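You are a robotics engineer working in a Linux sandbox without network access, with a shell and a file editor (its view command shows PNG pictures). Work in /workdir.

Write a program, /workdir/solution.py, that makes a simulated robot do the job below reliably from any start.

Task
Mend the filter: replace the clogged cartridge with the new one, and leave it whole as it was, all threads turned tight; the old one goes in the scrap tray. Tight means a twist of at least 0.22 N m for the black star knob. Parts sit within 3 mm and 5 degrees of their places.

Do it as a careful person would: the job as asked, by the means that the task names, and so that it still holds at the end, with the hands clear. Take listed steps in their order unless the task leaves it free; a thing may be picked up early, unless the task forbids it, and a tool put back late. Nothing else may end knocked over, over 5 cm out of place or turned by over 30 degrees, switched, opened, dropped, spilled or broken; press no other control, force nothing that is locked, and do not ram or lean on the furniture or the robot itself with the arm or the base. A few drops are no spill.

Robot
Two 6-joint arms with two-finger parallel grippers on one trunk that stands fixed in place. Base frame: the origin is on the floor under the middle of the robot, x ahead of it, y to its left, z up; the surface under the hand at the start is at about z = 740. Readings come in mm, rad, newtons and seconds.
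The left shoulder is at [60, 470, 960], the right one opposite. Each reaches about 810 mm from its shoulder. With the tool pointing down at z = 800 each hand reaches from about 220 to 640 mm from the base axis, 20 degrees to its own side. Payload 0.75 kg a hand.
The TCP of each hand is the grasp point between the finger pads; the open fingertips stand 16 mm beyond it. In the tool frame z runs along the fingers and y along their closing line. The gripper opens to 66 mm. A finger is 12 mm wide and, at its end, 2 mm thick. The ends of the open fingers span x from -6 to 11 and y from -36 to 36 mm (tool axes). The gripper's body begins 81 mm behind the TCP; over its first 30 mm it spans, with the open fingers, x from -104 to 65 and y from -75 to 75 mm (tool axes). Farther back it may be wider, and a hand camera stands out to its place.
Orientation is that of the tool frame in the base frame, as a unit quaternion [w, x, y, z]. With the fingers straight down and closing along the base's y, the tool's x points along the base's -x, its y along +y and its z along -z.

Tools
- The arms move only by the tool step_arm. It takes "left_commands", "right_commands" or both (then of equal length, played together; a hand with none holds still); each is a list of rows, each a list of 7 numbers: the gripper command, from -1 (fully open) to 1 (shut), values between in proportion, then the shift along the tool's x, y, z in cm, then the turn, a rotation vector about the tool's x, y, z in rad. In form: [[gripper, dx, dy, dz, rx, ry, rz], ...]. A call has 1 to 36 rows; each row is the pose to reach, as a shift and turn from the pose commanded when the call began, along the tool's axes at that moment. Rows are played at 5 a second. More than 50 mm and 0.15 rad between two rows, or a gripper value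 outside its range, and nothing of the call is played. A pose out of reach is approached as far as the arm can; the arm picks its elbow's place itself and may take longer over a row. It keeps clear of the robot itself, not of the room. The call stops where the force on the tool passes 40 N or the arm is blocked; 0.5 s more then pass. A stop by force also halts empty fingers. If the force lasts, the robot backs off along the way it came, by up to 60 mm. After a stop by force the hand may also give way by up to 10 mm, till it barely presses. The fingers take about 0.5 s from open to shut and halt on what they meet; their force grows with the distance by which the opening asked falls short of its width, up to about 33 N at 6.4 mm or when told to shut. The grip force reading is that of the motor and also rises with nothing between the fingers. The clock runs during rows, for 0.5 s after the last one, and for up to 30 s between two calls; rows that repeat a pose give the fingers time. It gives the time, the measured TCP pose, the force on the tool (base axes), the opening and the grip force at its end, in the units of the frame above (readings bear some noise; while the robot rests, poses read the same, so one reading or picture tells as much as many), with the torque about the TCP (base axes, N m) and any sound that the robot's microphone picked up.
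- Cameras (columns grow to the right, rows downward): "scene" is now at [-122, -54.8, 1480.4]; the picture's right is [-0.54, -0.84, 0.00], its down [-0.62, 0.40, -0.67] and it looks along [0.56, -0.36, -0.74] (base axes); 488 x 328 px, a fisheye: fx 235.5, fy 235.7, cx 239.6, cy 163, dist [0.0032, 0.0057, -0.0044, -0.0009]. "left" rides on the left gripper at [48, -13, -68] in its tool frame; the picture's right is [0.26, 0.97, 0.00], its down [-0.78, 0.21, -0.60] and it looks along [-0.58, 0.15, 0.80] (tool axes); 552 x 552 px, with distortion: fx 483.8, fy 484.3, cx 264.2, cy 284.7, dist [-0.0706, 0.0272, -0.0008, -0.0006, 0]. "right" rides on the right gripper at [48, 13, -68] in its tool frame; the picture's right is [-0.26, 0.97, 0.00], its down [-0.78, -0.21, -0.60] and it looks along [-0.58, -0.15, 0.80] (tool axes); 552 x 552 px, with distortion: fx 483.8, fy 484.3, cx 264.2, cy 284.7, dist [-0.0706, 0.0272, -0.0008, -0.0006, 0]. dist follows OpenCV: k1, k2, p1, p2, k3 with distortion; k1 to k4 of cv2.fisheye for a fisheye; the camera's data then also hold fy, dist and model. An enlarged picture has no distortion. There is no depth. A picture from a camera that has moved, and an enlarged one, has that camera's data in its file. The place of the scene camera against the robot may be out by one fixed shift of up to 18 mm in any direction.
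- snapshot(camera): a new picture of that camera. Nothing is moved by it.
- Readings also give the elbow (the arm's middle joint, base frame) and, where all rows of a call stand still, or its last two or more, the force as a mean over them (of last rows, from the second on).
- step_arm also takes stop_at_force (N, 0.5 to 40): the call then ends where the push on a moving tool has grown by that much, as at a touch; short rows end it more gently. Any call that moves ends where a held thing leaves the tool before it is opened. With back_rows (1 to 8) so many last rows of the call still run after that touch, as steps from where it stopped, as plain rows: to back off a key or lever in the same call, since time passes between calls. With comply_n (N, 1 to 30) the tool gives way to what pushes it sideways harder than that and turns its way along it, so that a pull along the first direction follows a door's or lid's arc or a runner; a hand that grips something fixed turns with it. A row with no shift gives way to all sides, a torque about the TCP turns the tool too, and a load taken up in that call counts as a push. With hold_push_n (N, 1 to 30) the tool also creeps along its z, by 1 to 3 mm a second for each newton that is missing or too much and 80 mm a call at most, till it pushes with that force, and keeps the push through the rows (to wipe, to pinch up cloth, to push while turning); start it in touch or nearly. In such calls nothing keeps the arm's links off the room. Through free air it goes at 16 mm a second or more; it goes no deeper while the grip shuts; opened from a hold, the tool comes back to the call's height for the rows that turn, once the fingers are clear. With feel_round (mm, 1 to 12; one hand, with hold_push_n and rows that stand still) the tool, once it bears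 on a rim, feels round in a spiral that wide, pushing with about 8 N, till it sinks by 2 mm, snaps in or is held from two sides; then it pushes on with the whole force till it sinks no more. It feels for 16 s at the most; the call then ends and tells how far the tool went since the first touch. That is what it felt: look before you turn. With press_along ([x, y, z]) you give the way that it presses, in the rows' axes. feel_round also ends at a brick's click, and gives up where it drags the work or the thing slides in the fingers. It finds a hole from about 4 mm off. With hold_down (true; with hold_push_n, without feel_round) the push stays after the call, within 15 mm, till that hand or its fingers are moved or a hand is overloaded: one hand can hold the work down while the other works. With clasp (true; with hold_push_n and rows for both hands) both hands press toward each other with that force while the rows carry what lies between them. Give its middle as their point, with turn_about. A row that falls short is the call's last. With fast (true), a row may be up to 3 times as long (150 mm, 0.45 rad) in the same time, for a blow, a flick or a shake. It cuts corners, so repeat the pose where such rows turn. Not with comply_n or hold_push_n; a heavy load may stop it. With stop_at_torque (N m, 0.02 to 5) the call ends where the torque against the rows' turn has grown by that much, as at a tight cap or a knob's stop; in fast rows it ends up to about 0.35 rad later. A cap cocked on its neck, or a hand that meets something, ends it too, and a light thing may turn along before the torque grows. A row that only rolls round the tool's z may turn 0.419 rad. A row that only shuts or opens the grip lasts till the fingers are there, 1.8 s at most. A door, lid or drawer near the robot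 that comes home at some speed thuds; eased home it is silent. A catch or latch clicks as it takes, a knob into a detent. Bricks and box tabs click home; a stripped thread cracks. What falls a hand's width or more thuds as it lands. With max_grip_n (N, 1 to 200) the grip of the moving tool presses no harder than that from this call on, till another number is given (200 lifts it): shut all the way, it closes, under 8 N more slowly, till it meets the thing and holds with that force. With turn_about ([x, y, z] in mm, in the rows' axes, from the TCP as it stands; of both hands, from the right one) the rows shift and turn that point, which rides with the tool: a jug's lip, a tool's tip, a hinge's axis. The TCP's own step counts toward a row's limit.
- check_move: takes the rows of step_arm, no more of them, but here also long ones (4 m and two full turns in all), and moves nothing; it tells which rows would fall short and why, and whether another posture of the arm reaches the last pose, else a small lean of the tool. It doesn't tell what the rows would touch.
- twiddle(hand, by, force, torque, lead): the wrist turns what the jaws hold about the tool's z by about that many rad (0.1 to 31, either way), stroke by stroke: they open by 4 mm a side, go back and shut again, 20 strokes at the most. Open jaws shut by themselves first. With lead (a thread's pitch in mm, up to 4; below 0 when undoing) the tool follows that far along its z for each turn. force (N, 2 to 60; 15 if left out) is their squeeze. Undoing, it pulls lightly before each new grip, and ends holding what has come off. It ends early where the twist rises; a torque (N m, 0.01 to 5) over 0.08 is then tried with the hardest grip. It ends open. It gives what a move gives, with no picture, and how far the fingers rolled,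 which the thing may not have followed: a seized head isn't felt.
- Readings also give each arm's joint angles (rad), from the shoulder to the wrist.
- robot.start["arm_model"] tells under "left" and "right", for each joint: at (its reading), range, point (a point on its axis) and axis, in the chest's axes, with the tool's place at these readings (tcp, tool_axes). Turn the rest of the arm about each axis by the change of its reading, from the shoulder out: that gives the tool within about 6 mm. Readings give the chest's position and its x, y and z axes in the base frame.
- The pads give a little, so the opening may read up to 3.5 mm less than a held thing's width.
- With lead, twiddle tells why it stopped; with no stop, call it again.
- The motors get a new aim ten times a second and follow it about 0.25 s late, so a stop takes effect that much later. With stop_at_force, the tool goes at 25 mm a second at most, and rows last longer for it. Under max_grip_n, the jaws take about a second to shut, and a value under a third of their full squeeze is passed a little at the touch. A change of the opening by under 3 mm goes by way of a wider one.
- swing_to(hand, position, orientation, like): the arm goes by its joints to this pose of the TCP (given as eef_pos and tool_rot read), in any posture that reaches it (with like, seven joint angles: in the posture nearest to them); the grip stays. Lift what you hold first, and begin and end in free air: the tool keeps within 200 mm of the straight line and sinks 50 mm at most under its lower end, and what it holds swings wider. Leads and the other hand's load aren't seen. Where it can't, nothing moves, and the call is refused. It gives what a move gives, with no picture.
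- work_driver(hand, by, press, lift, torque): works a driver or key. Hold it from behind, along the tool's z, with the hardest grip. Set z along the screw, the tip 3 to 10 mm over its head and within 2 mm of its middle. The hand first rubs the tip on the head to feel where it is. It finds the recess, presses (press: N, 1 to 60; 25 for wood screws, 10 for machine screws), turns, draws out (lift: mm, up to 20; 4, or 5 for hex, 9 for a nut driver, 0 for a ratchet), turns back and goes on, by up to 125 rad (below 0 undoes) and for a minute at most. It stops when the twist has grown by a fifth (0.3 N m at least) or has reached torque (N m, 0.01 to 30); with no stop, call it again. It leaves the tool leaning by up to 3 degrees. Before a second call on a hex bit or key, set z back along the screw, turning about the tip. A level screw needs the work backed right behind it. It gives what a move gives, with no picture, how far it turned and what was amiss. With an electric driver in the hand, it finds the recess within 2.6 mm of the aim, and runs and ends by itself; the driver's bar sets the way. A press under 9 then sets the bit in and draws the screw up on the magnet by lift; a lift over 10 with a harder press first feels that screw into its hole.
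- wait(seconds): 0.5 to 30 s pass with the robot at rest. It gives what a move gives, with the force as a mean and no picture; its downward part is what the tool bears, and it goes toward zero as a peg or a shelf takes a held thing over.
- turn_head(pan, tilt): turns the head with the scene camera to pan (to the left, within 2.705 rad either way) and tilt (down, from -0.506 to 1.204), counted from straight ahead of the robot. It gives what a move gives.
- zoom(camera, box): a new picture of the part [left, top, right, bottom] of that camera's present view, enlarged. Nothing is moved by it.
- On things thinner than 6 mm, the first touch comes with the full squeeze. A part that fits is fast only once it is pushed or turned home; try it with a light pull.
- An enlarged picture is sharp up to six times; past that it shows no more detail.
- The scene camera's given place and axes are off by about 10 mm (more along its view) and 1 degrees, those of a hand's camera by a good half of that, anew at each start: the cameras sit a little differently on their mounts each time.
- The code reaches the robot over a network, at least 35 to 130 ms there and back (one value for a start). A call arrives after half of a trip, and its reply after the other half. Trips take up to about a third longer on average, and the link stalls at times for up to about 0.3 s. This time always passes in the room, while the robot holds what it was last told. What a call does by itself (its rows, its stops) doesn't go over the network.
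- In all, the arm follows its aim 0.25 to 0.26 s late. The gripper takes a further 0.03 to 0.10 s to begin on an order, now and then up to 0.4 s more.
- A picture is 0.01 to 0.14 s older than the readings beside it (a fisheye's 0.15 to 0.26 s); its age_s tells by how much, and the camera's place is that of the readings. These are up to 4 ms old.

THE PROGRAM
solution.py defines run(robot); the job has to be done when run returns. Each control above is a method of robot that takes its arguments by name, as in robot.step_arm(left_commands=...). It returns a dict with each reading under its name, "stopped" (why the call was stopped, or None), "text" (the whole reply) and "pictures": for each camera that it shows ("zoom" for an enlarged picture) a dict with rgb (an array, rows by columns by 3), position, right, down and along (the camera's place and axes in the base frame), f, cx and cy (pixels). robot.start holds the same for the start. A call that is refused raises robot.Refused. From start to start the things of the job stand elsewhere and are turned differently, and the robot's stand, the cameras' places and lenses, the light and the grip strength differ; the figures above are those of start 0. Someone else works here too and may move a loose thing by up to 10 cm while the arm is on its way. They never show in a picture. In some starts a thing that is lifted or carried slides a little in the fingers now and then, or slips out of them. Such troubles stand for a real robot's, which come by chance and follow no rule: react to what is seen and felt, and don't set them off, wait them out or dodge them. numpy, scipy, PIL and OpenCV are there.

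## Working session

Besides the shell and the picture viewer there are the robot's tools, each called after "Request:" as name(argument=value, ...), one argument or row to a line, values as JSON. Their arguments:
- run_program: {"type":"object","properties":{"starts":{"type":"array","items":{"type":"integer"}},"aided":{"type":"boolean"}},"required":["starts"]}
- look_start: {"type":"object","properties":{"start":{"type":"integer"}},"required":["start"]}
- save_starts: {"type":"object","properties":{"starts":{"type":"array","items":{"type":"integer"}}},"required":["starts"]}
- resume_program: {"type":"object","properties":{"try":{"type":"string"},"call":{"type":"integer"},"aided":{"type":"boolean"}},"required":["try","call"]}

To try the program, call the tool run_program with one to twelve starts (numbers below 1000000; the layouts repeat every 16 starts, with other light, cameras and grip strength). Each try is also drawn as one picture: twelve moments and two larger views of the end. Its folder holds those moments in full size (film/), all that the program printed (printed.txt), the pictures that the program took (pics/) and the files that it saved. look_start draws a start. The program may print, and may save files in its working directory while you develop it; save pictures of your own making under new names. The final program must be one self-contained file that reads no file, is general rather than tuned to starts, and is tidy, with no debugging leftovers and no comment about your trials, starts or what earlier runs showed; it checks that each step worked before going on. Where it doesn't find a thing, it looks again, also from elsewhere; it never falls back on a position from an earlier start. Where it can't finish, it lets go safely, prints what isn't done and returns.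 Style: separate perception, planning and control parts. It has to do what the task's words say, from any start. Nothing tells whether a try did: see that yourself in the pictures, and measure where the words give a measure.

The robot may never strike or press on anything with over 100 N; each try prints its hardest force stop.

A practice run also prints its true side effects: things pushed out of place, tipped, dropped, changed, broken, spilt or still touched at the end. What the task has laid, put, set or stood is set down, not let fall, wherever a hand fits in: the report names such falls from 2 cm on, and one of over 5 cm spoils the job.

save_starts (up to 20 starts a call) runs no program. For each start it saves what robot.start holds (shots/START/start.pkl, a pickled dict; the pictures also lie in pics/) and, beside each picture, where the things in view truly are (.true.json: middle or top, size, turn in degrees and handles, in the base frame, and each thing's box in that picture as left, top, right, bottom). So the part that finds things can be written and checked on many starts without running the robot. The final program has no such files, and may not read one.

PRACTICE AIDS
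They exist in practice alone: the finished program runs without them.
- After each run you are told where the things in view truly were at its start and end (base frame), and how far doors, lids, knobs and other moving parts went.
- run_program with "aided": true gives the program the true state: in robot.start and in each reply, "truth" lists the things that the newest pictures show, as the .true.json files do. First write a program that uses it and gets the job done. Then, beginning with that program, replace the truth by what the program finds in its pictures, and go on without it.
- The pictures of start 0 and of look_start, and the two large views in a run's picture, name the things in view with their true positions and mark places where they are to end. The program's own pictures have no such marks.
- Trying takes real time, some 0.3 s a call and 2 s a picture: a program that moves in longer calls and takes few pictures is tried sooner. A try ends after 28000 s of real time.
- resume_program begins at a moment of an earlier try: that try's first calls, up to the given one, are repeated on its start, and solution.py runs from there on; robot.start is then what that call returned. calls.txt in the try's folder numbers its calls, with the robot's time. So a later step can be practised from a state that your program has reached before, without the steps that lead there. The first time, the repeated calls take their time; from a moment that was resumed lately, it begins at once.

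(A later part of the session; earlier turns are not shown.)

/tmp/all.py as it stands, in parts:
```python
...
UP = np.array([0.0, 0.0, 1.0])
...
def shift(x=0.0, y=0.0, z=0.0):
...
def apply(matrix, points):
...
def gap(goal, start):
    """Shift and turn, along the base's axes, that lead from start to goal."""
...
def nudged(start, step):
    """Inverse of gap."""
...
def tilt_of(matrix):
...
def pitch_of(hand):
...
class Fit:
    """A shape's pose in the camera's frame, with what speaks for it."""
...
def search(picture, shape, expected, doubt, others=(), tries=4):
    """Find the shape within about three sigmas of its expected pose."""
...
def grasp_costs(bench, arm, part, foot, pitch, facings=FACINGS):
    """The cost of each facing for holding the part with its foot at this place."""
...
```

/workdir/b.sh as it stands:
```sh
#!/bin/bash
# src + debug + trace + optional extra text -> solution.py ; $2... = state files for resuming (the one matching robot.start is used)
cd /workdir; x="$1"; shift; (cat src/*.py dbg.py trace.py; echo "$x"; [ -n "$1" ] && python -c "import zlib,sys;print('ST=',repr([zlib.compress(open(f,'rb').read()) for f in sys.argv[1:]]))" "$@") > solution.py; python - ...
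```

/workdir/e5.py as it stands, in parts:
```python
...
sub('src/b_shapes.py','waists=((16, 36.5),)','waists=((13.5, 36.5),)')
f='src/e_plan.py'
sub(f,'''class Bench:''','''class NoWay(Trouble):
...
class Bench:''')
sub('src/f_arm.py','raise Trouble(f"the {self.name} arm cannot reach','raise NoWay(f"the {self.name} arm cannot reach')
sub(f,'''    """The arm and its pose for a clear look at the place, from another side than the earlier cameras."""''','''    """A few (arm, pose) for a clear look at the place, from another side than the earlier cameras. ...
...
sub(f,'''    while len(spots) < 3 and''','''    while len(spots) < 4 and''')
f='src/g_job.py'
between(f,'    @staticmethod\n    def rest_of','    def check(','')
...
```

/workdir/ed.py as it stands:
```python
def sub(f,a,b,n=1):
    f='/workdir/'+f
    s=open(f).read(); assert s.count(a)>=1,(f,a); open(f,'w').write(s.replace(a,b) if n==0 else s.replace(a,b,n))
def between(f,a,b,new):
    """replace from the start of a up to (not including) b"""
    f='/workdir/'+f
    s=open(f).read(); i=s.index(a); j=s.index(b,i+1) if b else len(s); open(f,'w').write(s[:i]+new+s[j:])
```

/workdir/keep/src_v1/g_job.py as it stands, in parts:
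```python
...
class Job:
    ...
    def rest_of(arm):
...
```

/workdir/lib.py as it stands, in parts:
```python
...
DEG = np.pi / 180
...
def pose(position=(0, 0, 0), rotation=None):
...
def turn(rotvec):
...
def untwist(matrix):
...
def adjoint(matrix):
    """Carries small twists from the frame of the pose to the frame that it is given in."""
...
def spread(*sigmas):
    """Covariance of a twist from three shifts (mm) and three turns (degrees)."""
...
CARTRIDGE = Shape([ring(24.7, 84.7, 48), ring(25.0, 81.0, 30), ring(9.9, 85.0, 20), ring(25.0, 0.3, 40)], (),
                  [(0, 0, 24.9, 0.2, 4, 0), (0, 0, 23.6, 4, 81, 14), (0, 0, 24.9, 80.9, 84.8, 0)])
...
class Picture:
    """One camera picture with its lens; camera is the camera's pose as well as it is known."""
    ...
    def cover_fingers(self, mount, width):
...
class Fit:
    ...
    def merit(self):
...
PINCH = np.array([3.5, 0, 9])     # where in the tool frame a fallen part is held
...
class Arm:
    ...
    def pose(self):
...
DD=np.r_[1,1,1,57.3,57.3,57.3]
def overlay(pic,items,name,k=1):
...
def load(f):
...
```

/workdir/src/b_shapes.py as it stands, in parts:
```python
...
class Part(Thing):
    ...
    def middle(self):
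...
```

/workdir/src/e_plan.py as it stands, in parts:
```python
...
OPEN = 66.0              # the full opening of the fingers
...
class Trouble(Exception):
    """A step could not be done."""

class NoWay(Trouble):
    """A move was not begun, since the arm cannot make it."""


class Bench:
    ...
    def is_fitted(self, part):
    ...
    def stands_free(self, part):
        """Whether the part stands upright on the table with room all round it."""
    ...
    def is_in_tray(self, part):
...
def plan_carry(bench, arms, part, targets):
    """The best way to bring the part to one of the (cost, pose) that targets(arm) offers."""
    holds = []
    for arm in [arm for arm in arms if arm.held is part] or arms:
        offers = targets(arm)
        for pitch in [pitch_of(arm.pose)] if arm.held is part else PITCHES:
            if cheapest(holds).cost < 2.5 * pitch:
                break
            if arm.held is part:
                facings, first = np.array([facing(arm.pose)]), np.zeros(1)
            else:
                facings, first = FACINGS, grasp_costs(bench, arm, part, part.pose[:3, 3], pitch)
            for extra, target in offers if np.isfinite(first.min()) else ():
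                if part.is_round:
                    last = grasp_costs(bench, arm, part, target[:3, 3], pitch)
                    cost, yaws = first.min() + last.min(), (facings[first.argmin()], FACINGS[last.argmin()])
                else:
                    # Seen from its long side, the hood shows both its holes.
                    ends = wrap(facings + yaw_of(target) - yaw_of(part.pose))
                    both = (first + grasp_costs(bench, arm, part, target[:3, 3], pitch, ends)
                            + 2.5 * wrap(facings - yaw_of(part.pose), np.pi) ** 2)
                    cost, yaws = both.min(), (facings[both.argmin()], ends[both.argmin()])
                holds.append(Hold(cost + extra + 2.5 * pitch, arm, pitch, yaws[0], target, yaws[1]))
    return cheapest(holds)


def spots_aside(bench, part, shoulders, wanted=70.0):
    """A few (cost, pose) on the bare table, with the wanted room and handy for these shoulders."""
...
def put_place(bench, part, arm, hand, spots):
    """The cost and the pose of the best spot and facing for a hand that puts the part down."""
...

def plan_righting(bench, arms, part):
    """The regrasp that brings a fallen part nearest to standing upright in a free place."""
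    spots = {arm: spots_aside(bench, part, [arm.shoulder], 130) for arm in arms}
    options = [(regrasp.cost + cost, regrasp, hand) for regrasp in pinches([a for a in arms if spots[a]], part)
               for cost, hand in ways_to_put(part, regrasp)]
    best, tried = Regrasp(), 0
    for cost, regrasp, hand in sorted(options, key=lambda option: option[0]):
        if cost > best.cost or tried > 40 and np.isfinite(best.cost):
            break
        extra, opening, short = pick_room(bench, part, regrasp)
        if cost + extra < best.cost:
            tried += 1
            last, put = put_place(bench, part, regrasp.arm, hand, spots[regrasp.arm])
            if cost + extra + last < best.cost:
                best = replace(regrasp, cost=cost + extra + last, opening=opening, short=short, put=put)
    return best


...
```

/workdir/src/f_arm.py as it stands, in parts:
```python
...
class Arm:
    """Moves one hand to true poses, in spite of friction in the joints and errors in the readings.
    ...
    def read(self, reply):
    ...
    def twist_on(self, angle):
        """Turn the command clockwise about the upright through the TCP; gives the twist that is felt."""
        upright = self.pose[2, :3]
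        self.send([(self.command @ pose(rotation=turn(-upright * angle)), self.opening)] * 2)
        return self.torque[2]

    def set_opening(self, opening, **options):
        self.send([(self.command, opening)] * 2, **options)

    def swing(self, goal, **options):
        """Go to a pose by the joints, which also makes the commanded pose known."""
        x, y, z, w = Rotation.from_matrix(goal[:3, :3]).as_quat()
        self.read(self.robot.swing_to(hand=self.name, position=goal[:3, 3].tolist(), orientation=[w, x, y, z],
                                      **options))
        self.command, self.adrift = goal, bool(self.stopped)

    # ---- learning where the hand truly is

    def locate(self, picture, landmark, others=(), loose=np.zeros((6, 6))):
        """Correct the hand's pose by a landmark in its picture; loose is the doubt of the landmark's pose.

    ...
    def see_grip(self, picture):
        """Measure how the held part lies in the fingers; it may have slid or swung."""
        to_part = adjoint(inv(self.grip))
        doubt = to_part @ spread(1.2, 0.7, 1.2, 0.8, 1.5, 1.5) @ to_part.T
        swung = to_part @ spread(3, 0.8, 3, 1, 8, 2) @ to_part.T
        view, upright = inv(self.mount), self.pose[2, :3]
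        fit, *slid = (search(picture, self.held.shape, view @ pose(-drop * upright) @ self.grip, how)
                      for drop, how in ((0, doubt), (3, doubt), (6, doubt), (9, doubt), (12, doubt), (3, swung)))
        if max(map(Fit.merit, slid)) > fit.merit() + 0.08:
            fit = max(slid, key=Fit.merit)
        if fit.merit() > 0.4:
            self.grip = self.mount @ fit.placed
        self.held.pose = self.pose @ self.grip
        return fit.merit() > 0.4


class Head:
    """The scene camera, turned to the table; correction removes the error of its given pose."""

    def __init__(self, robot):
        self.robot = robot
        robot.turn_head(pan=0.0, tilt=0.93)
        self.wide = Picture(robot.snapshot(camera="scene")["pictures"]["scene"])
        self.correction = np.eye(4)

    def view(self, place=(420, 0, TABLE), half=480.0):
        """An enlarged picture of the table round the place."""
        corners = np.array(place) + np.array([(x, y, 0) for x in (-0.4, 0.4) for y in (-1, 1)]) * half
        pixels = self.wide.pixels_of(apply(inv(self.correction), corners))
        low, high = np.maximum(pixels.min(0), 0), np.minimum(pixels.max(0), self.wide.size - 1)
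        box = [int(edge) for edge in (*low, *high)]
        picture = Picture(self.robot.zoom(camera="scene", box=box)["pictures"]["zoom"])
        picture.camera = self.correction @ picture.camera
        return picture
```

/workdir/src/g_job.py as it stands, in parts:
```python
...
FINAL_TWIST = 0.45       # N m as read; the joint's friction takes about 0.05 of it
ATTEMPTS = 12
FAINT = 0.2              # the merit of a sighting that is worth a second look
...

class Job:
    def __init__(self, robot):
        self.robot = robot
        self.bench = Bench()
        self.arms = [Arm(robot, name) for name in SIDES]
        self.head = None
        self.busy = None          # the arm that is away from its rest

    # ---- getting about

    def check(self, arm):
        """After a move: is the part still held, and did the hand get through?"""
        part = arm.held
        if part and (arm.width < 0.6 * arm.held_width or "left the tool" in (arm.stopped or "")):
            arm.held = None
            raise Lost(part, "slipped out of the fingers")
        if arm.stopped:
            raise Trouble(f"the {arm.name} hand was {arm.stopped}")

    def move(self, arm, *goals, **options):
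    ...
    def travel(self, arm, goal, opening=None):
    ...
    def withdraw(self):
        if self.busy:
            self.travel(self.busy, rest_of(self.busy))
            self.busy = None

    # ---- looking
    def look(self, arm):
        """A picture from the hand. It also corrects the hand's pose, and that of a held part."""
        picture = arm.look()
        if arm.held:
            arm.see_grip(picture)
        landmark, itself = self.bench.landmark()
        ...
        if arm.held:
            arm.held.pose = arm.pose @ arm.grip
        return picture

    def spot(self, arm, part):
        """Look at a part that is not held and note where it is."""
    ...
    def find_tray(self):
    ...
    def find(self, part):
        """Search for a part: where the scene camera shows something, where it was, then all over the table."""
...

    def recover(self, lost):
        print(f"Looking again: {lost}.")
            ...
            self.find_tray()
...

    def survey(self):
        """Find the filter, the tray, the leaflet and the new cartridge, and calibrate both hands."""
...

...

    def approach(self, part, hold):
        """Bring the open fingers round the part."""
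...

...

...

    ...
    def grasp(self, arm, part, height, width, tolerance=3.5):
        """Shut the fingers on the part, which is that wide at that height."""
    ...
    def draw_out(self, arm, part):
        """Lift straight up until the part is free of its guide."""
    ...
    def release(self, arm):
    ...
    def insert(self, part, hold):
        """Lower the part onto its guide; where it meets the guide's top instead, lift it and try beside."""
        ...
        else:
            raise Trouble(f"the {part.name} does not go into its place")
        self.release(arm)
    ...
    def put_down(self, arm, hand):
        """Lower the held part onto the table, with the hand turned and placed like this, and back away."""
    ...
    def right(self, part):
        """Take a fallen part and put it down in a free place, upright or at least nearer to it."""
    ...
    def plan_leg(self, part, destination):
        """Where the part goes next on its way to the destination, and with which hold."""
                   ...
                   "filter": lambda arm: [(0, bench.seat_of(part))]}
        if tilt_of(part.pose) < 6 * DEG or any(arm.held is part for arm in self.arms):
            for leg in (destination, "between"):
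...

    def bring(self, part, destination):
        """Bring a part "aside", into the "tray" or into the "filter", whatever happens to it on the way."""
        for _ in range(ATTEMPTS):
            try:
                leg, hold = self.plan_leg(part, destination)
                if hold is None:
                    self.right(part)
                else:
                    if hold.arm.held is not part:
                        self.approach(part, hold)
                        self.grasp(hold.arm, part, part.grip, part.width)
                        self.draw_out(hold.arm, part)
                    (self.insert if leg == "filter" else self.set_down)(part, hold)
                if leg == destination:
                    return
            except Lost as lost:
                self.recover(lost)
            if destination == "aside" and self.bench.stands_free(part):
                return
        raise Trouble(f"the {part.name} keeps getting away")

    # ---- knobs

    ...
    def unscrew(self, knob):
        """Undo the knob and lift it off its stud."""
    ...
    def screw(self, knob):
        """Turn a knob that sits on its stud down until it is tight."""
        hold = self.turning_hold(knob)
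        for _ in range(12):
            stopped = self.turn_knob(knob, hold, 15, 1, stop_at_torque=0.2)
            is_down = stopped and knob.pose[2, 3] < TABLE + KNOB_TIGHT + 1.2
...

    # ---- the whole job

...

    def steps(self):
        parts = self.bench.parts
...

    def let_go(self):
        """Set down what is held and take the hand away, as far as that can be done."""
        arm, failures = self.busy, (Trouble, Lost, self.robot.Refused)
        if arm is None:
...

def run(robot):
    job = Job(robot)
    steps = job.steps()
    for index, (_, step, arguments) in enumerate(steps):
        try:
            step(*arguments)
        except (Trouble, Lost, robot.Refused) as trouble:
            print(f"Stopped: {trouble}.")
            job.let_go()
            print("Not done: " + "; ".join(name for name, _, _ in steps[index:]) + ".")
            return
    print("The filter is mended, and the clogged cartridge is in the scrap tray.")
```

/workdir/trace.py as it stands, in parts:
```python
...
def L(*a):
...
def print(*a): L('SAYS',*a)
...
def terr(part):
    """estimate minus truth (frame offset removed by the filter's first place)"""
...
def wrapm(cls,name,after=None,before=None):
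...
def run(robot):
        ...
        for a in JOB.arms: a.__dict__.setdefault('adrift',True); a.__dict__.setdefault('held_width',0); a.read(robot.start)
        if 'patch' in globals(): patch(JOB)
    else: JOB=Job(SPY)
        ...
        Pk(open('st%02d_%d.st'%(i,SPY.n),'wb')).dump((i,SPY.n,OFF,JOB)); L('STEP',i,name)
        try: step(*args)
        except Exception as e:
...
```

View /tmp/s.png

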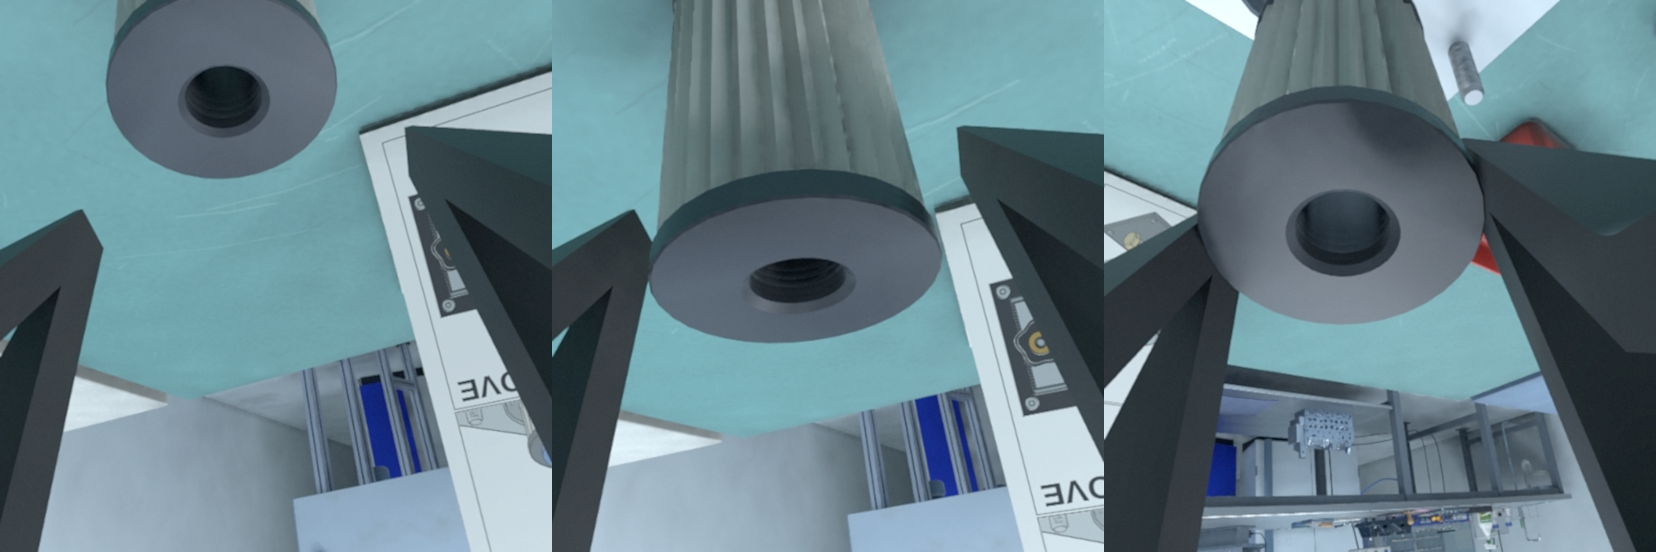

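```bash
cd /workdir; python - <<'EOF'
import glob,re,numpy as np
n=0;low=[]
for f in sorted(glob.glob('runs/0*/log.txt')):
    step=''
    for l in open(f):
        if 'STEP' in l: step=l.split('STEP')[1].strip()
        m=re.search(r'grip (.*?) \[(.*?)\] w (\S+)(.*)',l)
        if m:
            n+=1
            v=np.array(m.group(2).split(),float)
            t=re.search(r'tilt (\d+)',l)
            if abs(v[:3]).max()>3 or abs(v[3:]).max()>3 or (t and int(t.group(1))>3): print(f[5:-8],step,'|',l.strip()[:150])
print(n)
EOF
ls; cat lib.sh
```

```text
023_start11 4 take out the spring | 139  436    grip 0.59/44/2 0.74/46/2 [-2.6  1.   3.5 -0.1 -0.7  0. ] w 21.4 err [ 4.  -4.5 -4.5] tilt 0
023_start13 9 fit the spring | 312  871    grip 0.54/41/6 0.68/40/3 [ 5.4 -0.8 -2.1 -0.2 -3.1  0.1] w 21.1 err [ 2.5 -1.4 -4.9] tilt 15
023_start3 2 take off the right knob | 125  525    grip 0.22/36/3 1.00/36/5 [ 2.7 -0.2  8.7 -0.9 -0.3  0.9] w 37.0 err [ 4.1 -2.1  0.3] tilt 2
023_start4 3 take out the hood | 146  550    grip 0.91/78/7 0.91/78/1 [ 0.6 -0.   3.5  0.3  0.1  1.7] w 23.1 err [ 1.9 -0.4  0.6] tilt 0
023_start6 9 fit the spring | 248  618    grip 0.55/47/1 0.69/45/3 [-2.7 -0.2  1.2  0.1 11.  -0. ] w 21.2 err [ 2.7  2.8 -9.7] tilt 0
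023_start6 9 fit the spring | 251  622    grip 0.65/46/0 0.67/46/0 [ 0.   0.  -0.1  0.1  0.  -0.1] w 21.2 err [ 3.1  4.6 -9.2] tilt 11
023_start6 9 fit the spring | 257  633    grip 0.70/46/0 0.64/45/0 [-0.1 -0.   0.1  0.1  0.4 -0.2] w 21.2 err [ 2.7  4.6 -8.7] tilt 11
023_start6 9 fit the spring | 265  647    grip 0.60/48/1 0.67/45/1 [-0.4  0.   1.3 -0.2 -0.3  0.2] w 21.1 err [  4.8   6.2 -10.7] tilt 17
027_start10 8 fit the pressure plate | 215  558    grip 0.48/44/10 0.82/44/0 [-0.1 -0.   3.6 -0.1 -0.7 -0. ] w 14.4 err [-0.8  0.7  0.3] tilt 0
027_start19 9 fit the spring | 265  751    grip 0.60/57/2 0.87/53/4 [  2.1  -0.2   4.3  -1.3 -11.2   0.1] w 20.9 err [ 0.5 -0.4 -5.2] tilt 0
027_start19 9 fit the spring | 273  766    grip 0.84/58/9 0.91/53/1 [-0.  -0.1  0.3 -0.5 -0.2 -0.3] w 20.9 err [-0.5  0.2 -5.1] tilt 11
027_start19 9 fit the spring | 281  781    grip 0.81/59/8 0.87/53/1 [-0.  -0.1  0.  -0.3  0.1 -0.2] w 20.9 err [ 0.1  1.1 -4.9] tilt 10
027_start19 10 fit the hood | 310  829    grip 0.39/114/7 0.83/107/2 [-0.5  0.  -0.5  0.   3.4 -0.5] w 23.3 err [ 0.2  0.7 -0. ] tilt 3
027_start22 4 take out the spring | 148  456    grip 0.65/51/8 0.87/47/4 [-1.7 -1.3  2.9  0.8 -6.8  0. ] w 21.2 err [ 1.9  3.7 -3. ] tilt 0
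027_start9 5 take out the pressure plate | 162  470    grip 0.87/46/43 0.91/47/0 [-0.3  0.   3.4  0.3 -0.5 -0. ] w 14.6 err [-2.5  0.5  0.5] tilt 0
027_start9 8 fit the pressure plate | 217  570    grip 0.80/49/24 0.90/49/1 [ 0.1  0.   5.7  0.3  0.2 -0. ] w 14.6 err [-0.8  0.1 -0.5] tilt 1
032_start14  | 230  633    grip 0.49/81/18 0.59/81/6 [ 0.8  0.2  8.9 -0.2 11.8 -0. ] w 65.8 err [ -45.4 -127.2   89.6] tilt 0
034_start8 6 put the clogged cartridge in the scrap tray | 317  822    grip 0.72/105/21 0.75/103/1 [ 0.2 -0.1  6.1 -0.1  0.1 -0. ] w 46.6 err [-1.6  4.9  4.2] tilt 0
036_start8 1 take off the left knob | 68  225    grip 0.61/36/25 0.78/36/1 [ 0.1  0.1  5.   0.  -2.1  0. ] w 37.2 err [-1.3 -1.  -0.3] tilt 0
039_start12  | 307  834    grip 0.31/105/1 0.67/100/1 [-1.1  0.1  0.   0.2 -0.2  0. ] w 47.9 err [-1.5 -0.7  1. ] tilt 180
041_start14  | 760 2224    grip 0.31/70/5 0.34/70/8 [ 0. -0.  0. -0. -0. -0.] w 65.8 err [ -5.7 -12.5  69.2] tilt 97
041_start14  | 773 2274    grip 0.23/71/1 0.30/70/8 [ 0. -0.  0. -0. -0. -0.] w 65.8 err [ 0.6 13.4 76.4] tilt 97
041_start14  | 775 2280    grip 0.01/69/3 0.10/70/1 [ 0. -0.  0. -0. -0. -0.] w 65.8 err [ 129.7 -371.8  -20.7] tilt 97
041_start14  | 779 2291    grip 0.09/70/3 0.11/70/1 [ 0. -0.  0. -0. -0. -0.] w 65.8 err [ 129.6 -371.4   25.7] tilt 97
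041_start14  | 792 2338    grip 0.04/71/0 0.09/70/4 [ 0. -0.  0. -0. -0. -0.] w 65.8 err [  37.7 -382.2   49.1] tilt 97
041_start14  | 794 2343    grip 0.13/70/3 0.07/70/2 [ 0. -0.  0. -0. -0. -0.] w 65.8 err [ 188.7 -383.2   46.7] tilt 97
041_start14  | 796 2349    grip 0.20/71/9 0.27/70/4 [ 0. -0.  0. -0. -0. -0.] w 65.8 err [  38.7 -247.    49.4] tilt 97
041_start14  | 798 2355    grip 0.06/71/1 0.04/70/1 [ 0. -0.  0. -0. -0. -0.] w 65.8 err [  43.2 -518.1   49.6] tilt 97
041_start14  | 800 2361    grip 0.10/70/2 0.16/70/0 [ 0. -0.  0. -0. -0. -0.] w 65.8 err [ 155.6 -263.5   46. ] tilt 97
041_start14  | 802 2367    grip 0.04/71/1 0.09/70/1 [ 0. -0.  0. -0. -0. -0.] w 65.8 err [ 191.4 -517.4   49.8] tilt 97
041_start14  | 804 2374    grip 0.06/71/2 0.07/70/1 [ 0. -0.  0. -0. -0. -0.] w 65.8 err [-108.8 -397.2   52. ] tilt 97
041_start14  | 806 2380    grip 0.03/71/1 0.06/70/0 [ 0. -0.  0. -0. -0. -0.] w 65.8 err [ -95.7 -274.9   52. ] tilt 97
041_start14  | 808 2387    grip 0.06/71/2 0.09/70/4 [ 0. -0.  0. -0. -0. -0.] w 65.8 err [-100.6 -507.    50.7] tilt 97
041_start14  | 810 2395    grip 0.04/71/1 0.09/70/0 [ 0. -0.  0. -0. -0. -0.] w 65.8 err [  44.8 -112.9   45.4] tilt 97
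041_start14  | 812 2401    grip 0.20/70/1 0.21/70/8 [ 0. -0.  0. -0. -0. -0.] w 65.8 err [ 135.  -161.5   48.5] tilt 97
041_start14  | 814 2406    grip 0.04/71/0 0.10/70/1 [ 0. -0.  0. -0. -0. -0.] w 65.8 err [ -94.3 -122.5   49.1] tilt 97
041_start14  | 816 2413    grip 0.10/70/13 0.20/70/3 [ 0. -0.  0. -0. -0. -0.] w 65.8 err [ 51.4 -19.8  45. ] tilt 97
041_start14  | 818 2421    grip 0.33/70/1 0.39/71/14 [ 0. -0.  0. -0. -0. -0.] w 65.8 err [-45.2 -64.9 106.7] tilt 97
041_start14  | 820 2426    grip 0.27/70/1 0.29/70/3 [ 0. -0.  0. -0. -0. -0.] w 65.8 err [ 64.  -59.7 104.4] tilt 97
041_start14  | 850 2517    grip 0.03/68/0 0.09/70/1 [ 0. -0.  0. -0. -0. -0.] w 65.8 err [ 126.2 -371.2  -19.6] tilt 97
041_start14  | 854 2528    grip 0.06/70/0 0.10/70/4 [ 0. -0.  0. -0. -0. -0.] w 65.8 err [ 133.  -364.9   24.6] tilt 97
041_start14  | 863 2561    grip 0.06/69/0 0.04/70/4 [ 0. -0.  0. -0. -0. -0.] w 65.8 err [   8.7 -369.2  -19.8] tilt 97
042_start5 7 fit the new cartridge | 208  582    grip 0.66/96/17 0.78/96/16 [ 0.8  0.2 12.  -2.5  1.9  1.8] w 47.9 err [-0.1 -1.1  1.3] tilt 3
045_start104 3 take out the hood | 122  423    grip 0.37/111/5 0.84/110/2 [ 0.5  0.1  4.2  0.  -0.  -2.7] w 23.2 err [ 4.4  1.8 -0.3] tilt 0
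577
__pycache__
an1.py
an2.py
an3.py
an4.py
an5.py
an6.py
b.sh
cal1.py
cal2.py
cal3.py
cal4.py
cal5.py
cal6.py
cal7.py
dbg.py
drop1.py
drop2.py
drop3.py
drops.py
e1.py
e2.py
e3.py
e4.py
e5.py
ed.py
ex.py
fit1.py
fit2.py
fit3.py
fit4.py
keep
kin.py
lib.py
lib.sh
m1.py
m2.py
m3.py
mk.sh
mont.py
pics
runs
shots
solution.py
src
start0
t1.py
t10.py
t11.py
t12.py
t13.py
t14.py
t15.py
t2.py
t3.py
t4.py
t5.py
t6.py
t7.py
t8.py
t9.py
tmp
trace.py
vis.py
#!/bin/bash
cd /workdir; cat src/*.py dbg.py > lib.py
```

```bash
cd /workdir; ./lib.sh; export OMP_NUM_THREADS=1 OPENBLAS_NUM_THREADS=1; cat > t16.py <<'EOF'
from lib import *
import json,time
p0=load('runs/045_start104/p0190.pkl')
grip=inv(p0.hand)@p0.bench.parts['new'].pose
f='runs/044_start104/pics/231_right'
d=json.load(open(f+'.json')); d['rgb']=cv2.imread(f+'.png')[:,:,::-1].copy()
p=Picture(d); p.cover_fingers(p0.mount,46.4)
to_part=adjoint(inv(grip))
doubt = to_part @ spread(1.2, 0.7, 1.2, 0.8, 1.5, 1.5) @ to_part.T
swung = to_part @ spread(3, 0.8, 3, 1, 8, 2) @ to_part.T
view,upright=inv(p0.mount),p0.hand[2,:3]
best=None
for drop,sw,how in [(0,0,doubt),(3,0,doubt),(6,0,doubt),(9,0,doubt),(12,0,doubt),(3,0,swung),(3,18,swung),(3,-18,swung),(3,36,swung),(3,-36,swung)]:
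    t=time.time()
    g=pose(-drop*upright)@pose(PINCH,turn([0,sw*DEG,0]))@pose(-PINCH)@grip
    fit=search(p,CARTRIDGE,view@g,how)
    D=p0.mount@fit.placed@inv(grip)
    print(drop,sw,'%.2f %.2f %d %.0f'%(fit.merit(),fit.share,fit.count,fit.surprise),untwist(D)*DD,'%.2fs'%(time.time()-t))
    if best is None or fit.merit()>best.merit(): best=fit
overlay(p,[(CARTRIDGE,p.camera@best.placed)],'/tmp/o',2)
EOF
python t16.py
```

```text
0 0 0.15 0.17 78 4 [-1.7 -0.1 -0.6  0.8  0.5 -1.3] 0.13s
3 0 0.20 0.23 75 7 [ 1.  -0.1  3.7  1.   3.  -1.6] 0.03s
6 0 0.19 0.20 79 3 [ 2.5 -0.5  5.4  0.5 -2.3 -0.7] 0.03s
9 0 0.16 0.16 79 2 [ 4.3 -0.4  8.1  0.7 -0.8 -1.1] 0.03s
12 0 0.26 0.29 80 6 [ 7.3 -1.1 11.6  0.3  0.1 -0.3] 0.03s
3 0 0.75 0.78 94 6 [  7.    0.1   5.9   0.3 -14.6  -0.7] 0.05s
3 18 0.68 0.78 93 27 [  7.    0.1   5.9   0.3 -14.5  -1.2] 0.04s
3 -18 0.79 0.80 94 3 [  7.    0.1   5.9   0.4 -14.6  -0.6] 0.06s
3 36 0.16 0.16 38 1 [-3.7 -0.2  8.5 -0.1 37.5  0.5] 0.04s
3 -36 0.66 0.69 93 7 [  6.6   0.    6.5   0.2 -15.5  -0.2] 0.05s
```

View /tmp/o.png

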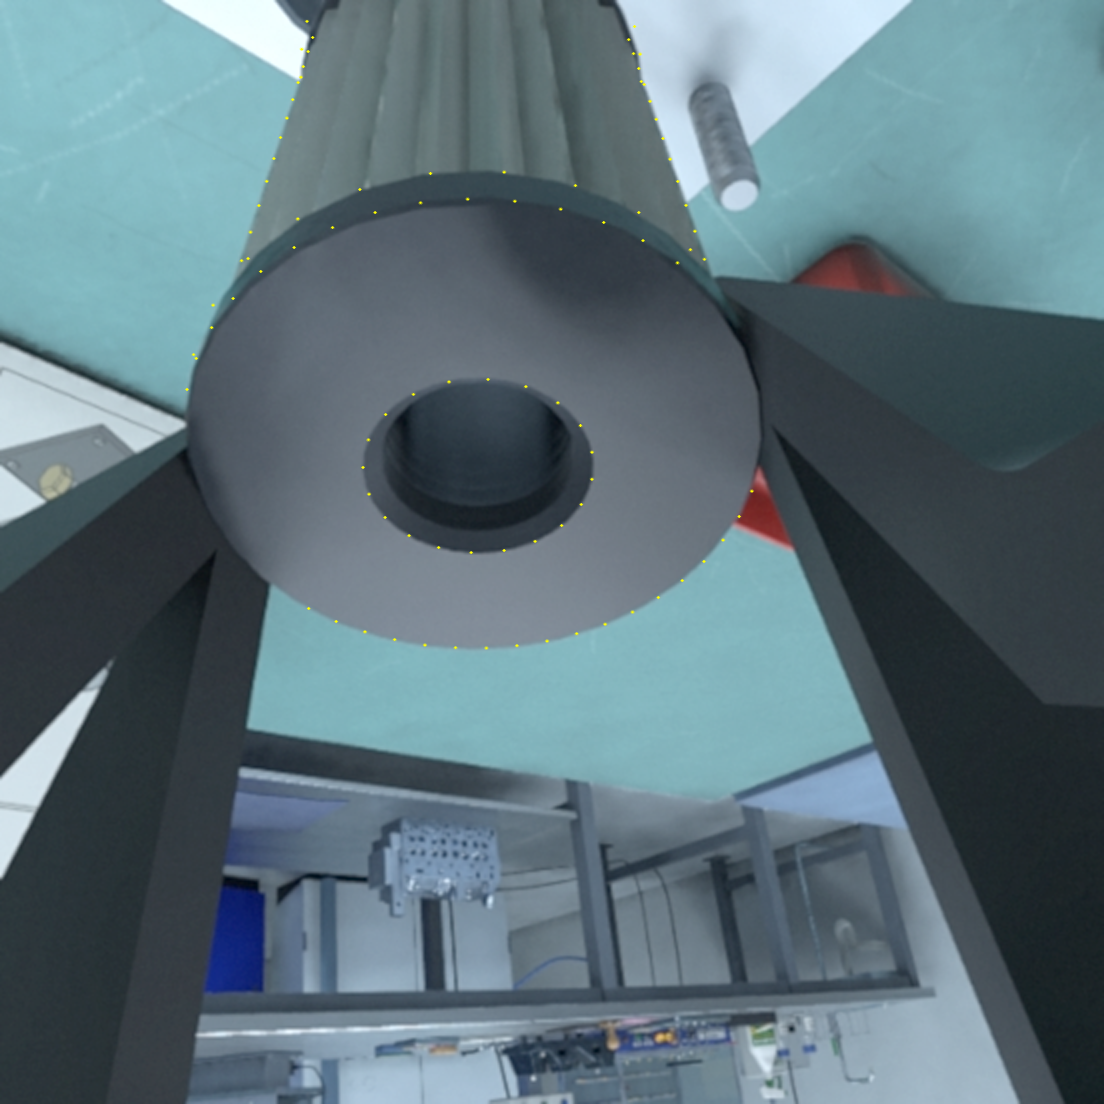

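```bash
cd /workdir; cat > /tmp/e3.py <<'EOF'
import sys; sys.path.insert(0,'/workdir')
from ed import *
sub('src/e_plan.py','''class NoWay(Trouble):
    """A move was not begun, since the arm cannot make it."""
''','''class Mishap(Trouble):
    """Something went wrong that another try may put right."""


class NoWay(Mishap):
    """A move was not begun, since the arm cannot make it."""


class Lost(Mishap):
    """A thing is not where it was thought to be."""

    def __init__(self, thing, how):
        super().__init__(f"the {thing.name} {how}")
        self.thing = thing
''')
sub('src/e_plan.py','[pitch_of(arm.pose)] if arm.held is part','[pitch_of(inv(arm.grip))] if arm.held is part')
sub('src/e_plan.py','''def plan_righting(bench, arms, part):''','''def plan_putting(bench, arm):
    """The hand's pose for putting the held part down in a free place, upright if it hangs nearly so."""
    part = arm.held
    spots = spots_aside(bench, part, [arm.shoulder], 130)
    as_it_is = pose(UP * (arm.pose[2, 3] - apply(part.pose, part.whole.corners)[:, 2].min()), arm.pose[:3, :3])
    for hand in [inv(arm.grip)] * int(tilt_of(part.pose) < 35 * DEG) + [as_it_is]:
        _, put = put_place(bench, part, arm, hand, spots)
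        if put is not None:
            return put
    raise Trouble(f"there is no place to put the {part.name} down")


def plan_righting(bench, arms, part):''')
between('src/f_arm.py','''        view, upright = inv(self.mount), self.pose[2, :3]''','''class Head:''','''        upright = self.pose[2, :3]

        def seek(drop, swing, how):
            moved = pose(PINCH - drop * upright, turn([0, swing * DEG, 0])) @ pose(-PINCH)
            return search(picture, self.held.shape, inv(self.mount) @ moved @ self.grip, how)

        fit = seek(0, 0, doubt)
        slid = [seek(drop, 0, doubt) for drop in (3, 6, 9, 12)] + [seek(3, 0, swung)]
        if max(map(Fit.merit, [fit, *slid])) < 0.5:
            slid += [seek(drop, swing, swung) for drop in (3, 10) for swing in (-16, 16)]
        if max(map(Fit.merit, slid)) > fit.merit() + 0.08:
            fit = max(slid, key=Fit.merit)
        if fit.merit() > 0.4:
            self.grip = self.mount @ fit.placed
        self.held.pose = self.pose @ self.grip


''')
g='src/g_job.py'
between(g,'ATTEMPTS = 12','class Job:','''ATTEMPTS = 12            # at one step
STOPS = 3                # by force, in the whole job
FAINT = 0.2              # the merit of a sighting that is worth a second look
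SURE = 0.4               # the merit of a sighting that ends a search


''')
sub(g,'''        self.busy = None          # the arm that is away from its rest
''','''        self.busy = None          # the arm that is away from its rest
        self.stops = 0
''')
sub(g,'''            raise Trouble(f"the {arm.name} hand was {arm.stopped}")''','''            self.stops += 1
            raise (Mishap if self.stops <= STOPS else Trouble)(f"the {arm.name} hand was {arm.stopped}")''')
sub(g,'''            arm.held.pose = arm.pose @ arm.grip
        return picture''','''            arm.held.pose = arm.pose @ arm.grip
            if tilt_of(arm.held.pose) > 8 * DEG:
                raise Mishap(f"the {arm.held.name} has swung in the fingers")
        return picture''')
between(g,'    def recover(self, lost):','    def survey(self):','')
sub(g,'raise Trouble(f"the {part.name} does not go into its place")','raise Mishap(f"the {part.name} does not go into its place")')
between(g,'    def bring(self, part, destination):','    # ---- knobs','''    def bring(self, part, destination):
        """Bring a part "aside", into the "tray" or into the "filter", if need be in several legs."""
        for _ in range(8):
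            if destination == "aside" and not self.holds(part) and self.bench.stands_free(part):
                return
            leg, hold = self.plan_leg(part, destination)
            if hold is None and self.holds(part):
                raise Mishap(f"the {part.name} cannot be carried on as it is held")
            if hold is None:
                self.right(part)
                continue
            if not self.holds(part):
                self.approach(part, hold)
                self.grasp(hold.arm, part, part.grip, part.width)
                self.draw_out(hold.arm, part)
            (self.insert if leg == "filter" else self.set_down)(part, hold)
            if leg == destination:
                return
        raise Trouble(f"the {part.name} does not get to its place")

''')
sub(g,'tilt_of(part.pose) < 6 * DEG or any(arm.held is part for arm in self.arms):','tilt_of(part.pose) < 6 * DEG or self.holds(part):')
sub(g,'''    def approach(self, part, hold):''','''    def holds(self, part):
        return any(arm.held is part for arm in self.arms)

    def approach(self, part, hold):''')
sub(g,'''        for _ in range(12):
            stopped = self.turn_knob''','''        for _ in range(16):
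            stopped = self.turn_knob''')
between(g,'    # ---- the whole job','    def steps(self):','''    # ---- putting things right

    def back_off(self):
        """Raise the busy hand. A part in it is left if it sits in its place, or else put down to be taken anew."""
        arm, part = self.busy, self.busy.held
        if part and self.bench.is_fitted(part):
            self.release(arm)
            return
        with suppress(NoWay):
            self.move(arm, shift(z=25) @ arm.pose, pace=6)
        if part:
            self.put_down(arm, plan_putting(self.bench, arm))
            raise Lost(part, "has been put down")

    def recover(self, mishap):
        print(f"Trying again: {mishap}.")
        if not isinstance(mishap, Lost):
            self.back_off()
        elif mishap.thing is self.bench.tray:
            self.find_tray()
        else:
            self.find(mishap.thing)

    def persist(self, step, *arguments):
        """Do a step; after a mishap, put that right and take the step up again."""
        mishaps = []
        for _ in range(ATTEMPTS):
            try:
                while mishaps:
                    self.recover(mishaps[-1])
                    mishaps.pop()
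                return step(*arguments)
            except Mishap as mishap:
                mishaps.append(mishap)
        raise Trouble(f"{mishaps[-1]}, and more tries do not help")

    def let_go(self):
        """Put down what is held and take the hand away, as far as that can be done."""
        arm, failures = self.busy, (Trouble, self.robot.Refused)
        if arm is None:
            return
        with suppress(*failures):
            if arm.held:
                self.put_down(arm, plan_putting(self.bench, arm))
        try:
            arm.held = None
            arm.set_opening(min(arm.width + 10, OPEN))
            self.withdraw()
        except failures as trouble:
            print(f"The {arm.name} hand stays where it is: {trouble}.")

    # ---- the whole job

    def take_off(self, knob):
        if self.bench.is_fitted(knob):
            self.unscrew(knob)
        self.bring(knob, "aside")

    def scrap(self, part):
        """Stand the part in the tray; if it has fallen into it and cannot be righted, it stays so."""
        try:
            self.persist(self.bring, part, "tray")
        except Trouble:
            if self.holds(part) or not self.bench.is_in_tray(part):
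                raise

    def put_on(self, knob):
        if not self.bench.is_fitted(knob):
            self.bring(knob, "filter")
        self.screw(knob)

''')
between(g,'''
    def let_go(self):
        """Set down''',None,'''

def run(robot):
    job = Job(robot)
    steps = job.steps()
    for index, (_, step, arguments) in enumerate(steps):
        try:
            job.persist(step, *arguments)
        except (Trouble, robot.Refused) as trouble:
            print(f"Stopped: {trouble}.")
            job.let_go()
            print("Not done: " + "; ".join(name for name, _, _ in steps[index:]) + ".")
            return
    print("The filter is mended, and the clogged cartridge is in the scrap tray.")
''')
sub(g,'''            self.put_down(arm, plan_putting(self.bench, arm))
            raise Lost(part, "has been put down")
''','''            self.put_down(arm, plan_putting(self.bench, arm))
            self.find(part)
''')
sub('trace.py','try: step(*args)','try: JOB.persist(step,*args)')
sub('trace.py',"        if 'patch' in globals()","        JOB.__dict__.setdefault('stops',0)\n        if 'patch' in globals()")
EOF
python /tmp/e3.py; sed -n '/putting things right/,$p' src/g_job.py; cat drop3.py
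```

```text
    # ---- putting things right

    def back_off(self):
        """Raise the busy hand. A part in it is left if it sits in its place, or else put down to be taken anew."""
        arm, part = self.busy, self.busy.held
        if part and self.bench.is_fitted(part):
            self.release(arm)
            return
        with suppress(NoWay):
            self.move(arm, shift(z=25) @ arm.pose, pace=6)
        if part:
            self.put_down(arm, plan_putting(self.bench, arm))
            self.find(part)

    def recover(self, mishap):
        print(f"Trying again: {mishap}.")
        if not isinstance(mishap, Lost):
            self.back_off()
        elif mishap.thing is self.bench.tray:
            self.find_tray()
        else:
            self.find(mishap.thing)

    def persist(self, step, *arguments):
        """Do a step; after a mishap, put that right and take the step up again."""
        mishaps = []
        for _ in range(ATTEMPTS):
            try:
                while mishaps:
                    self.recover(mishaps[-1])
                    mishaps.pop()
                return step(*arguments)
            except Mishap as mishap:
                mishaps.append(mishap)
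        raise Trouble(f"{mishaps[-1]}, and more tries do not help")

    def let_go(self):
        """Put down what is held and take the hand away, as far as that can be done."""
        arm, failures = self.busy, (Trouble, self.robot.Refused)
        if arm is None:
            return
        with suppress(*failures):
            if arm.held:
                self.put_down(arm, plan_putting(self.bench, arm))
        try:
            arm.held = None
            arm.set_opening(min(arm.width + 10, OPEN))
            self.withdraw()
        except failures as trouble:
            print(f"The {arm.name} hand stays where it is: {trouble}.")

    # ---- the whole job

    def take_off(self, knob):
        if self.bench.is_fitted(knob):
            self.unscrew(knob)
        self.bring(knob, "aside")

    def scrap(self, part):
        """Stand the part in the tray; if it has fallen into it and cannot be righted, it stays so."""
        try:
            self.persist(self.bring, part, "tray")
        except Trouble:
            if self.holds(part) or not self.bench.is_in_tray(part):
                raise

    def put_on(self, knob):
        if not self.bench.is_fitted(knob):
            self.bring(knob, "filter")
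        self.screw(knob)

    def steps(self):
        parts = self.bench.parts
        knobs = [parts["left knob"], parts["right knob"]]
        inner = [parts["hood"], parts["spring"], parts["plate"]]
        return [("look over the table", self.survey, ()),
                *((f"take off the {knob.name}", self.take_off, (knob,)) for knob in knobs),
                *((f"take out the {part.name}", self.bring, (part, "aside")) for part in inner),
                ("put the clogged cartridge in the scrap tray", self.scrap, (parts["old"],)),
                *((f"fit the {part.name}", self.bring, (part, "filter")) for part in [parts["new"], *inner[::-1]]),
                *((f"screw on the {knob.name}", self.put_on, (knob,)) for knob in knobs[::-1]),
                ("clear the hands", self.withdraw, ())]


def run(robot):
    job = Job(robot)
    steps = job.steps()
    for index, (_, step, arguments) in enumerate(steps):
        try:
            job.persist(step, *arguments)
        except (Trouble, robot.Refused) as trouble:
            print(f"Stopped: {trouble}.")
            job.let_go()
            print("Not done: " + "; ".join(name for name, _, _ in steps[index:]) + ".")
            return
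    print("The filter is mended, and the clogged cartridge is in the scrap tray.")
RATE=0.045; MAXD=4; _mv0=Arm.move; DROPS_DONE=[]
def state(part):
    return [(t['centre'],t['tilt']) for t in SPY.last if t['name']==TN[part.name] and 'centre' in t]
def _move(arm,*goals,**k):
    global RNG
    if 'RNG' not in globals(): RNG=np.random.default_rng(int(abs(arm.reading[0,3])*1000)+int(1000*np.abs(SPY.start['left_eef_pos']).sum()))
    part=arm.held
    if part and len(DROPS_DONE)<MAXD and not k.get('push') and tilt_of(part.pose)<.2 and RNG.random()<RATE*(3 if len(goals)>2 else 1):
        i=RNG.integers(len(goals)); a=arm.pose if i==0 else goals[i-1]; g=nudged(a,gap(goals[i],a)*RNG.uniform(.1,1))
        _mv0(arm,*goals[:i],g,**k)
        if arm.stopped: return
        DROPS_DONE.append(1); at=part.pose[:3,3]-JOB.bench.housing.pose[:3,3]
        arm.set_opening(min(arm.width+6,OPEN)); SPY.wait(seconds=.5); arm.stopped='left the tool'
        L('SAYS','DROP',part.name,'foot rel',at); return
    _mv0(arm,*goals,**k)
Arm.move=_move
wrapm(Job,'find',lambda r,j,p:L('SAYS',' found',p.name,p.middle()-j.bench.housing.pose[:3,3],'tilt %.0f'%(tilt_of(p.pose)/DEG),terr(p)))
```

```bash
cd /workdir; cat > /tmp/e4.py <<'EOF'
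import sys; sys.path.insert(0,'/workdir')
from ed import *
g='src/g_job.py'
sub(g,'''            self.travel(self.busy, rest_of(self.busy))
            self.busy = None
''','''            self.travel(self.busy, rest_of(self.busy))
            self.busy = self.busy if self.busy.held else None
''')
sub(g,"# the arm that is away from its rest","# the arm that is away from its rest or holds a part")
EOF
python /tmp/e4.py
cat > drop4.py <<'EOF'
_mv0=Arm.move; STOPS_DONE=[]; SWINGS=[]; PENDING=[]
def rng():
    global RNG
    if 'RNG' not in globals(): RNG=np.random.default_rng(int(1000*np.abs(SPY.start['left_eef_pos']).sum()))
    return RNG
def _move(arm,*goals,**k):
    if len(STOPS_DONE)<3 and SPY.n>4 and rng().random()<(0.03 if arm.held else 0.012) and sys._getframe(1).f_code.co_name=='move':
        i=RNG.integers(len(goals)); a=arm.pose if i==0 else goals[i-1]; g=nudged(a,gap(goals[i],a)*RNG.uniform(.1,1))
        _mv0(arm,*goals[:i],g,**k)
        if arm.stopped: return
        STOPS_DONE.append(1); arm.stopped='stopped (fake)'; arm.command,arm.adrift=arm.reading,True
        L('SAYS','FAKE STOP in',[f.name for f in traceback.extract_stack() if f.name not in('g','_move','move')][-3:],arm.held and arm.held.name); return
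    _mv0(arm,*goals,**k)
import sys
Arm.move=_move
_pl=Job.plan_leg
def plan_leg(j,part,dest):
    leg,hold=_pl(j,part,dest); PENDING.clear()
    if hold and not j.holds(part) and len(SWINGS)<4 and rng().random()<.3:
        for d in RNG.permutation([-1,1])*RNG.uniform(10,19)*DEG:
            if np.isfinite(grasp_costs(j.bench,hold.arm,part,part.pose[:3,3],hold.pitch+d,np.array([hold.facing]))[0]):
                hold.pitch+=d; PENDING.append(d); SWINGS.append(1); break
    return leg,hold
Job.plan_leg=plan_leg
def _do(r,j,arm,part):
    if PENDING:
        d=PENDING.pop(); before=pitch_of(inv(arm.grip))
        j.move(arm,shift(z=15)@arm.pose,pace=6)
        for s in (1,-1):
            g=pose(PINCH,turn([0,s*d,0]))@pose(-PINCH)@arm.grip
            if abs(pitch_of(inv(g))-(before-d))<.02: break
        arm.grip=g; L('SAYS','FAKE SWING',part.name,'true pitch %.0f believed %.0f'%(before/DEG,pitch_of(inv(g))/DEG))
wrapm(Job,'draw_out',_do)
wrapm(Job,'find',lambda r,j,p:L('SAYS',' found',p.name,p.middle()-j.bench.housing.pose[:3,3],'tilt %.0f'%(tilt_of(p.pose)/DEG),terr(p)))
EOF
cat > pr.py <<'EOF'
def patch(job):
    global SWINGS
    class R:
        r=np.random.default_rng(1)
        def __getattr__(s,n): return getattr(s.r,n)
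        def random(s): return s.r.random()*.3
    globals()['RNG']=R()
STOP_AT=9
EOF
./b.sh "$(cat drop4.py pr.py)" runs/045_start104/st07_179.st
```

```text
(no output)
```

Request:
resume_program(
  try="045_start104",
  call=179,
  aided=true,
)

```text
start 104: the program ran to its end; ended at 836 s after 151 calls; force stops 0; side effects: none; picture: runs/046_start104/film.png
truly, at the start (base frame, mm): cartridge middle [473.0, -265.0, 782.0], turned -90.0 degrees; filter hood middle [415.0, 70.0, 853.0], turned -90.0 degrees; black star knob middle [415.0, 128.0, 830.0], turned -90.0 degrees; black star knob middle [415.0, 12.0, 830.0], turned -90.0 degrees; scrap top [495.0, 320.0, 744.0], turned -90.0 degrees; scrap tray middle [495.0, 320.0, 755.0], turned -90.0 degrees
truly, at the end (base frame, mm): cartridge middle [415.0, 70.0, 798.0], turned 37.0 degrees; pressure plate middle [415.0, 70.0, 847.0], turned -97.0 degrees; filter spring middle [289.0, 189.0, 751.0], turned -105.0 degrees; filter hood middle [344.0, 392.0, 783.0], turned -90.0 degrees; black star knob middle [350.0, 253.0, 752.0], turned -104.0 degrees; black star knob middle [290.0, 90.0, 752.0], turned 83.0 degrees; clogged cartridge middle [495.0, 321.0, 786.0], turned -60.0 degrees; scrap top [495.0, 320.0, 744.0], turned -90.0 degrees; scrap tray middle [495.0, 320.0, 755.0], turned -90.0 degrees; leaflet middle [706.0, -56.0, 873.0], turned -97.0 degrees
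189 SAYS FAKE STOP in ['persist', 'bring', 'draw_out'] new cartridge
189 SAYS Trying again: the right hand was stopped (fake).
202 SAYS  found new cartridge [  13.2 -331.3   43.4] tilt 0 err [-4.8 -0.3  1.4] tilt 0
210 SAYS FAKE SWING new cartridge true pitch 8 believed 25
212 SAYS Trying again: the new cartridge has swung in the fingers.
224 SAYS  found new cartridge [ -44.6 -235.9   43.8] tilt 0 err [-3.6  0.1  1.8] tilt 0
232 SAYS FAKE SWING new cartridge true pitch 10 believed 25
234 SAYS Trying again: the new cartridge has swung in the fingers.
246 SAYS  found new cartridge [ -24.  -316.6   43. ] tilt 0 err [-5.   0.4  1. ] tilt 0
254 SAYS FAKE SWING new cartridge true pitch 42 believed 25
256 SAYS Trying again: the new cartridge has swung in the fingers.
258 SAYS FAKE STOP in ['back_off', 'put_down', 'travel'] new cartridge
258 SAYS Trying again: the right hand was stopped (fake).
271 SAYS  found new cartridge [ -26.5 -252.2   42.9] tilt 0 err [-3.5  0.8  0.9] tilt 0
271 SAYS Trying again: the new cartridge has swung in the fingers.
276 SAYS FAKE STOP in ['persist', 'bring', 'approach'] None
276 SAYS Trying again: the right hand was stopped (fake).
330 DONE
```

```bash
cd /workdir; python - <<'EOF'
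s=open('drop3.py').read().replace('_mv0','_mv1').replace('def _move','def _move1').replace('Arm.move=_move','Arm.move=_move1').replace('RATE=0.045; MAXD=4','RATE=0.02; MAXD=2')
s=s[:s.index("wrapm(Job,'find'")]
open('drop5.py','w').write(s+open('drop4.py').read())
EOF
./b.sh "$(cat drop5.py)"
```

```text
(no output)
```

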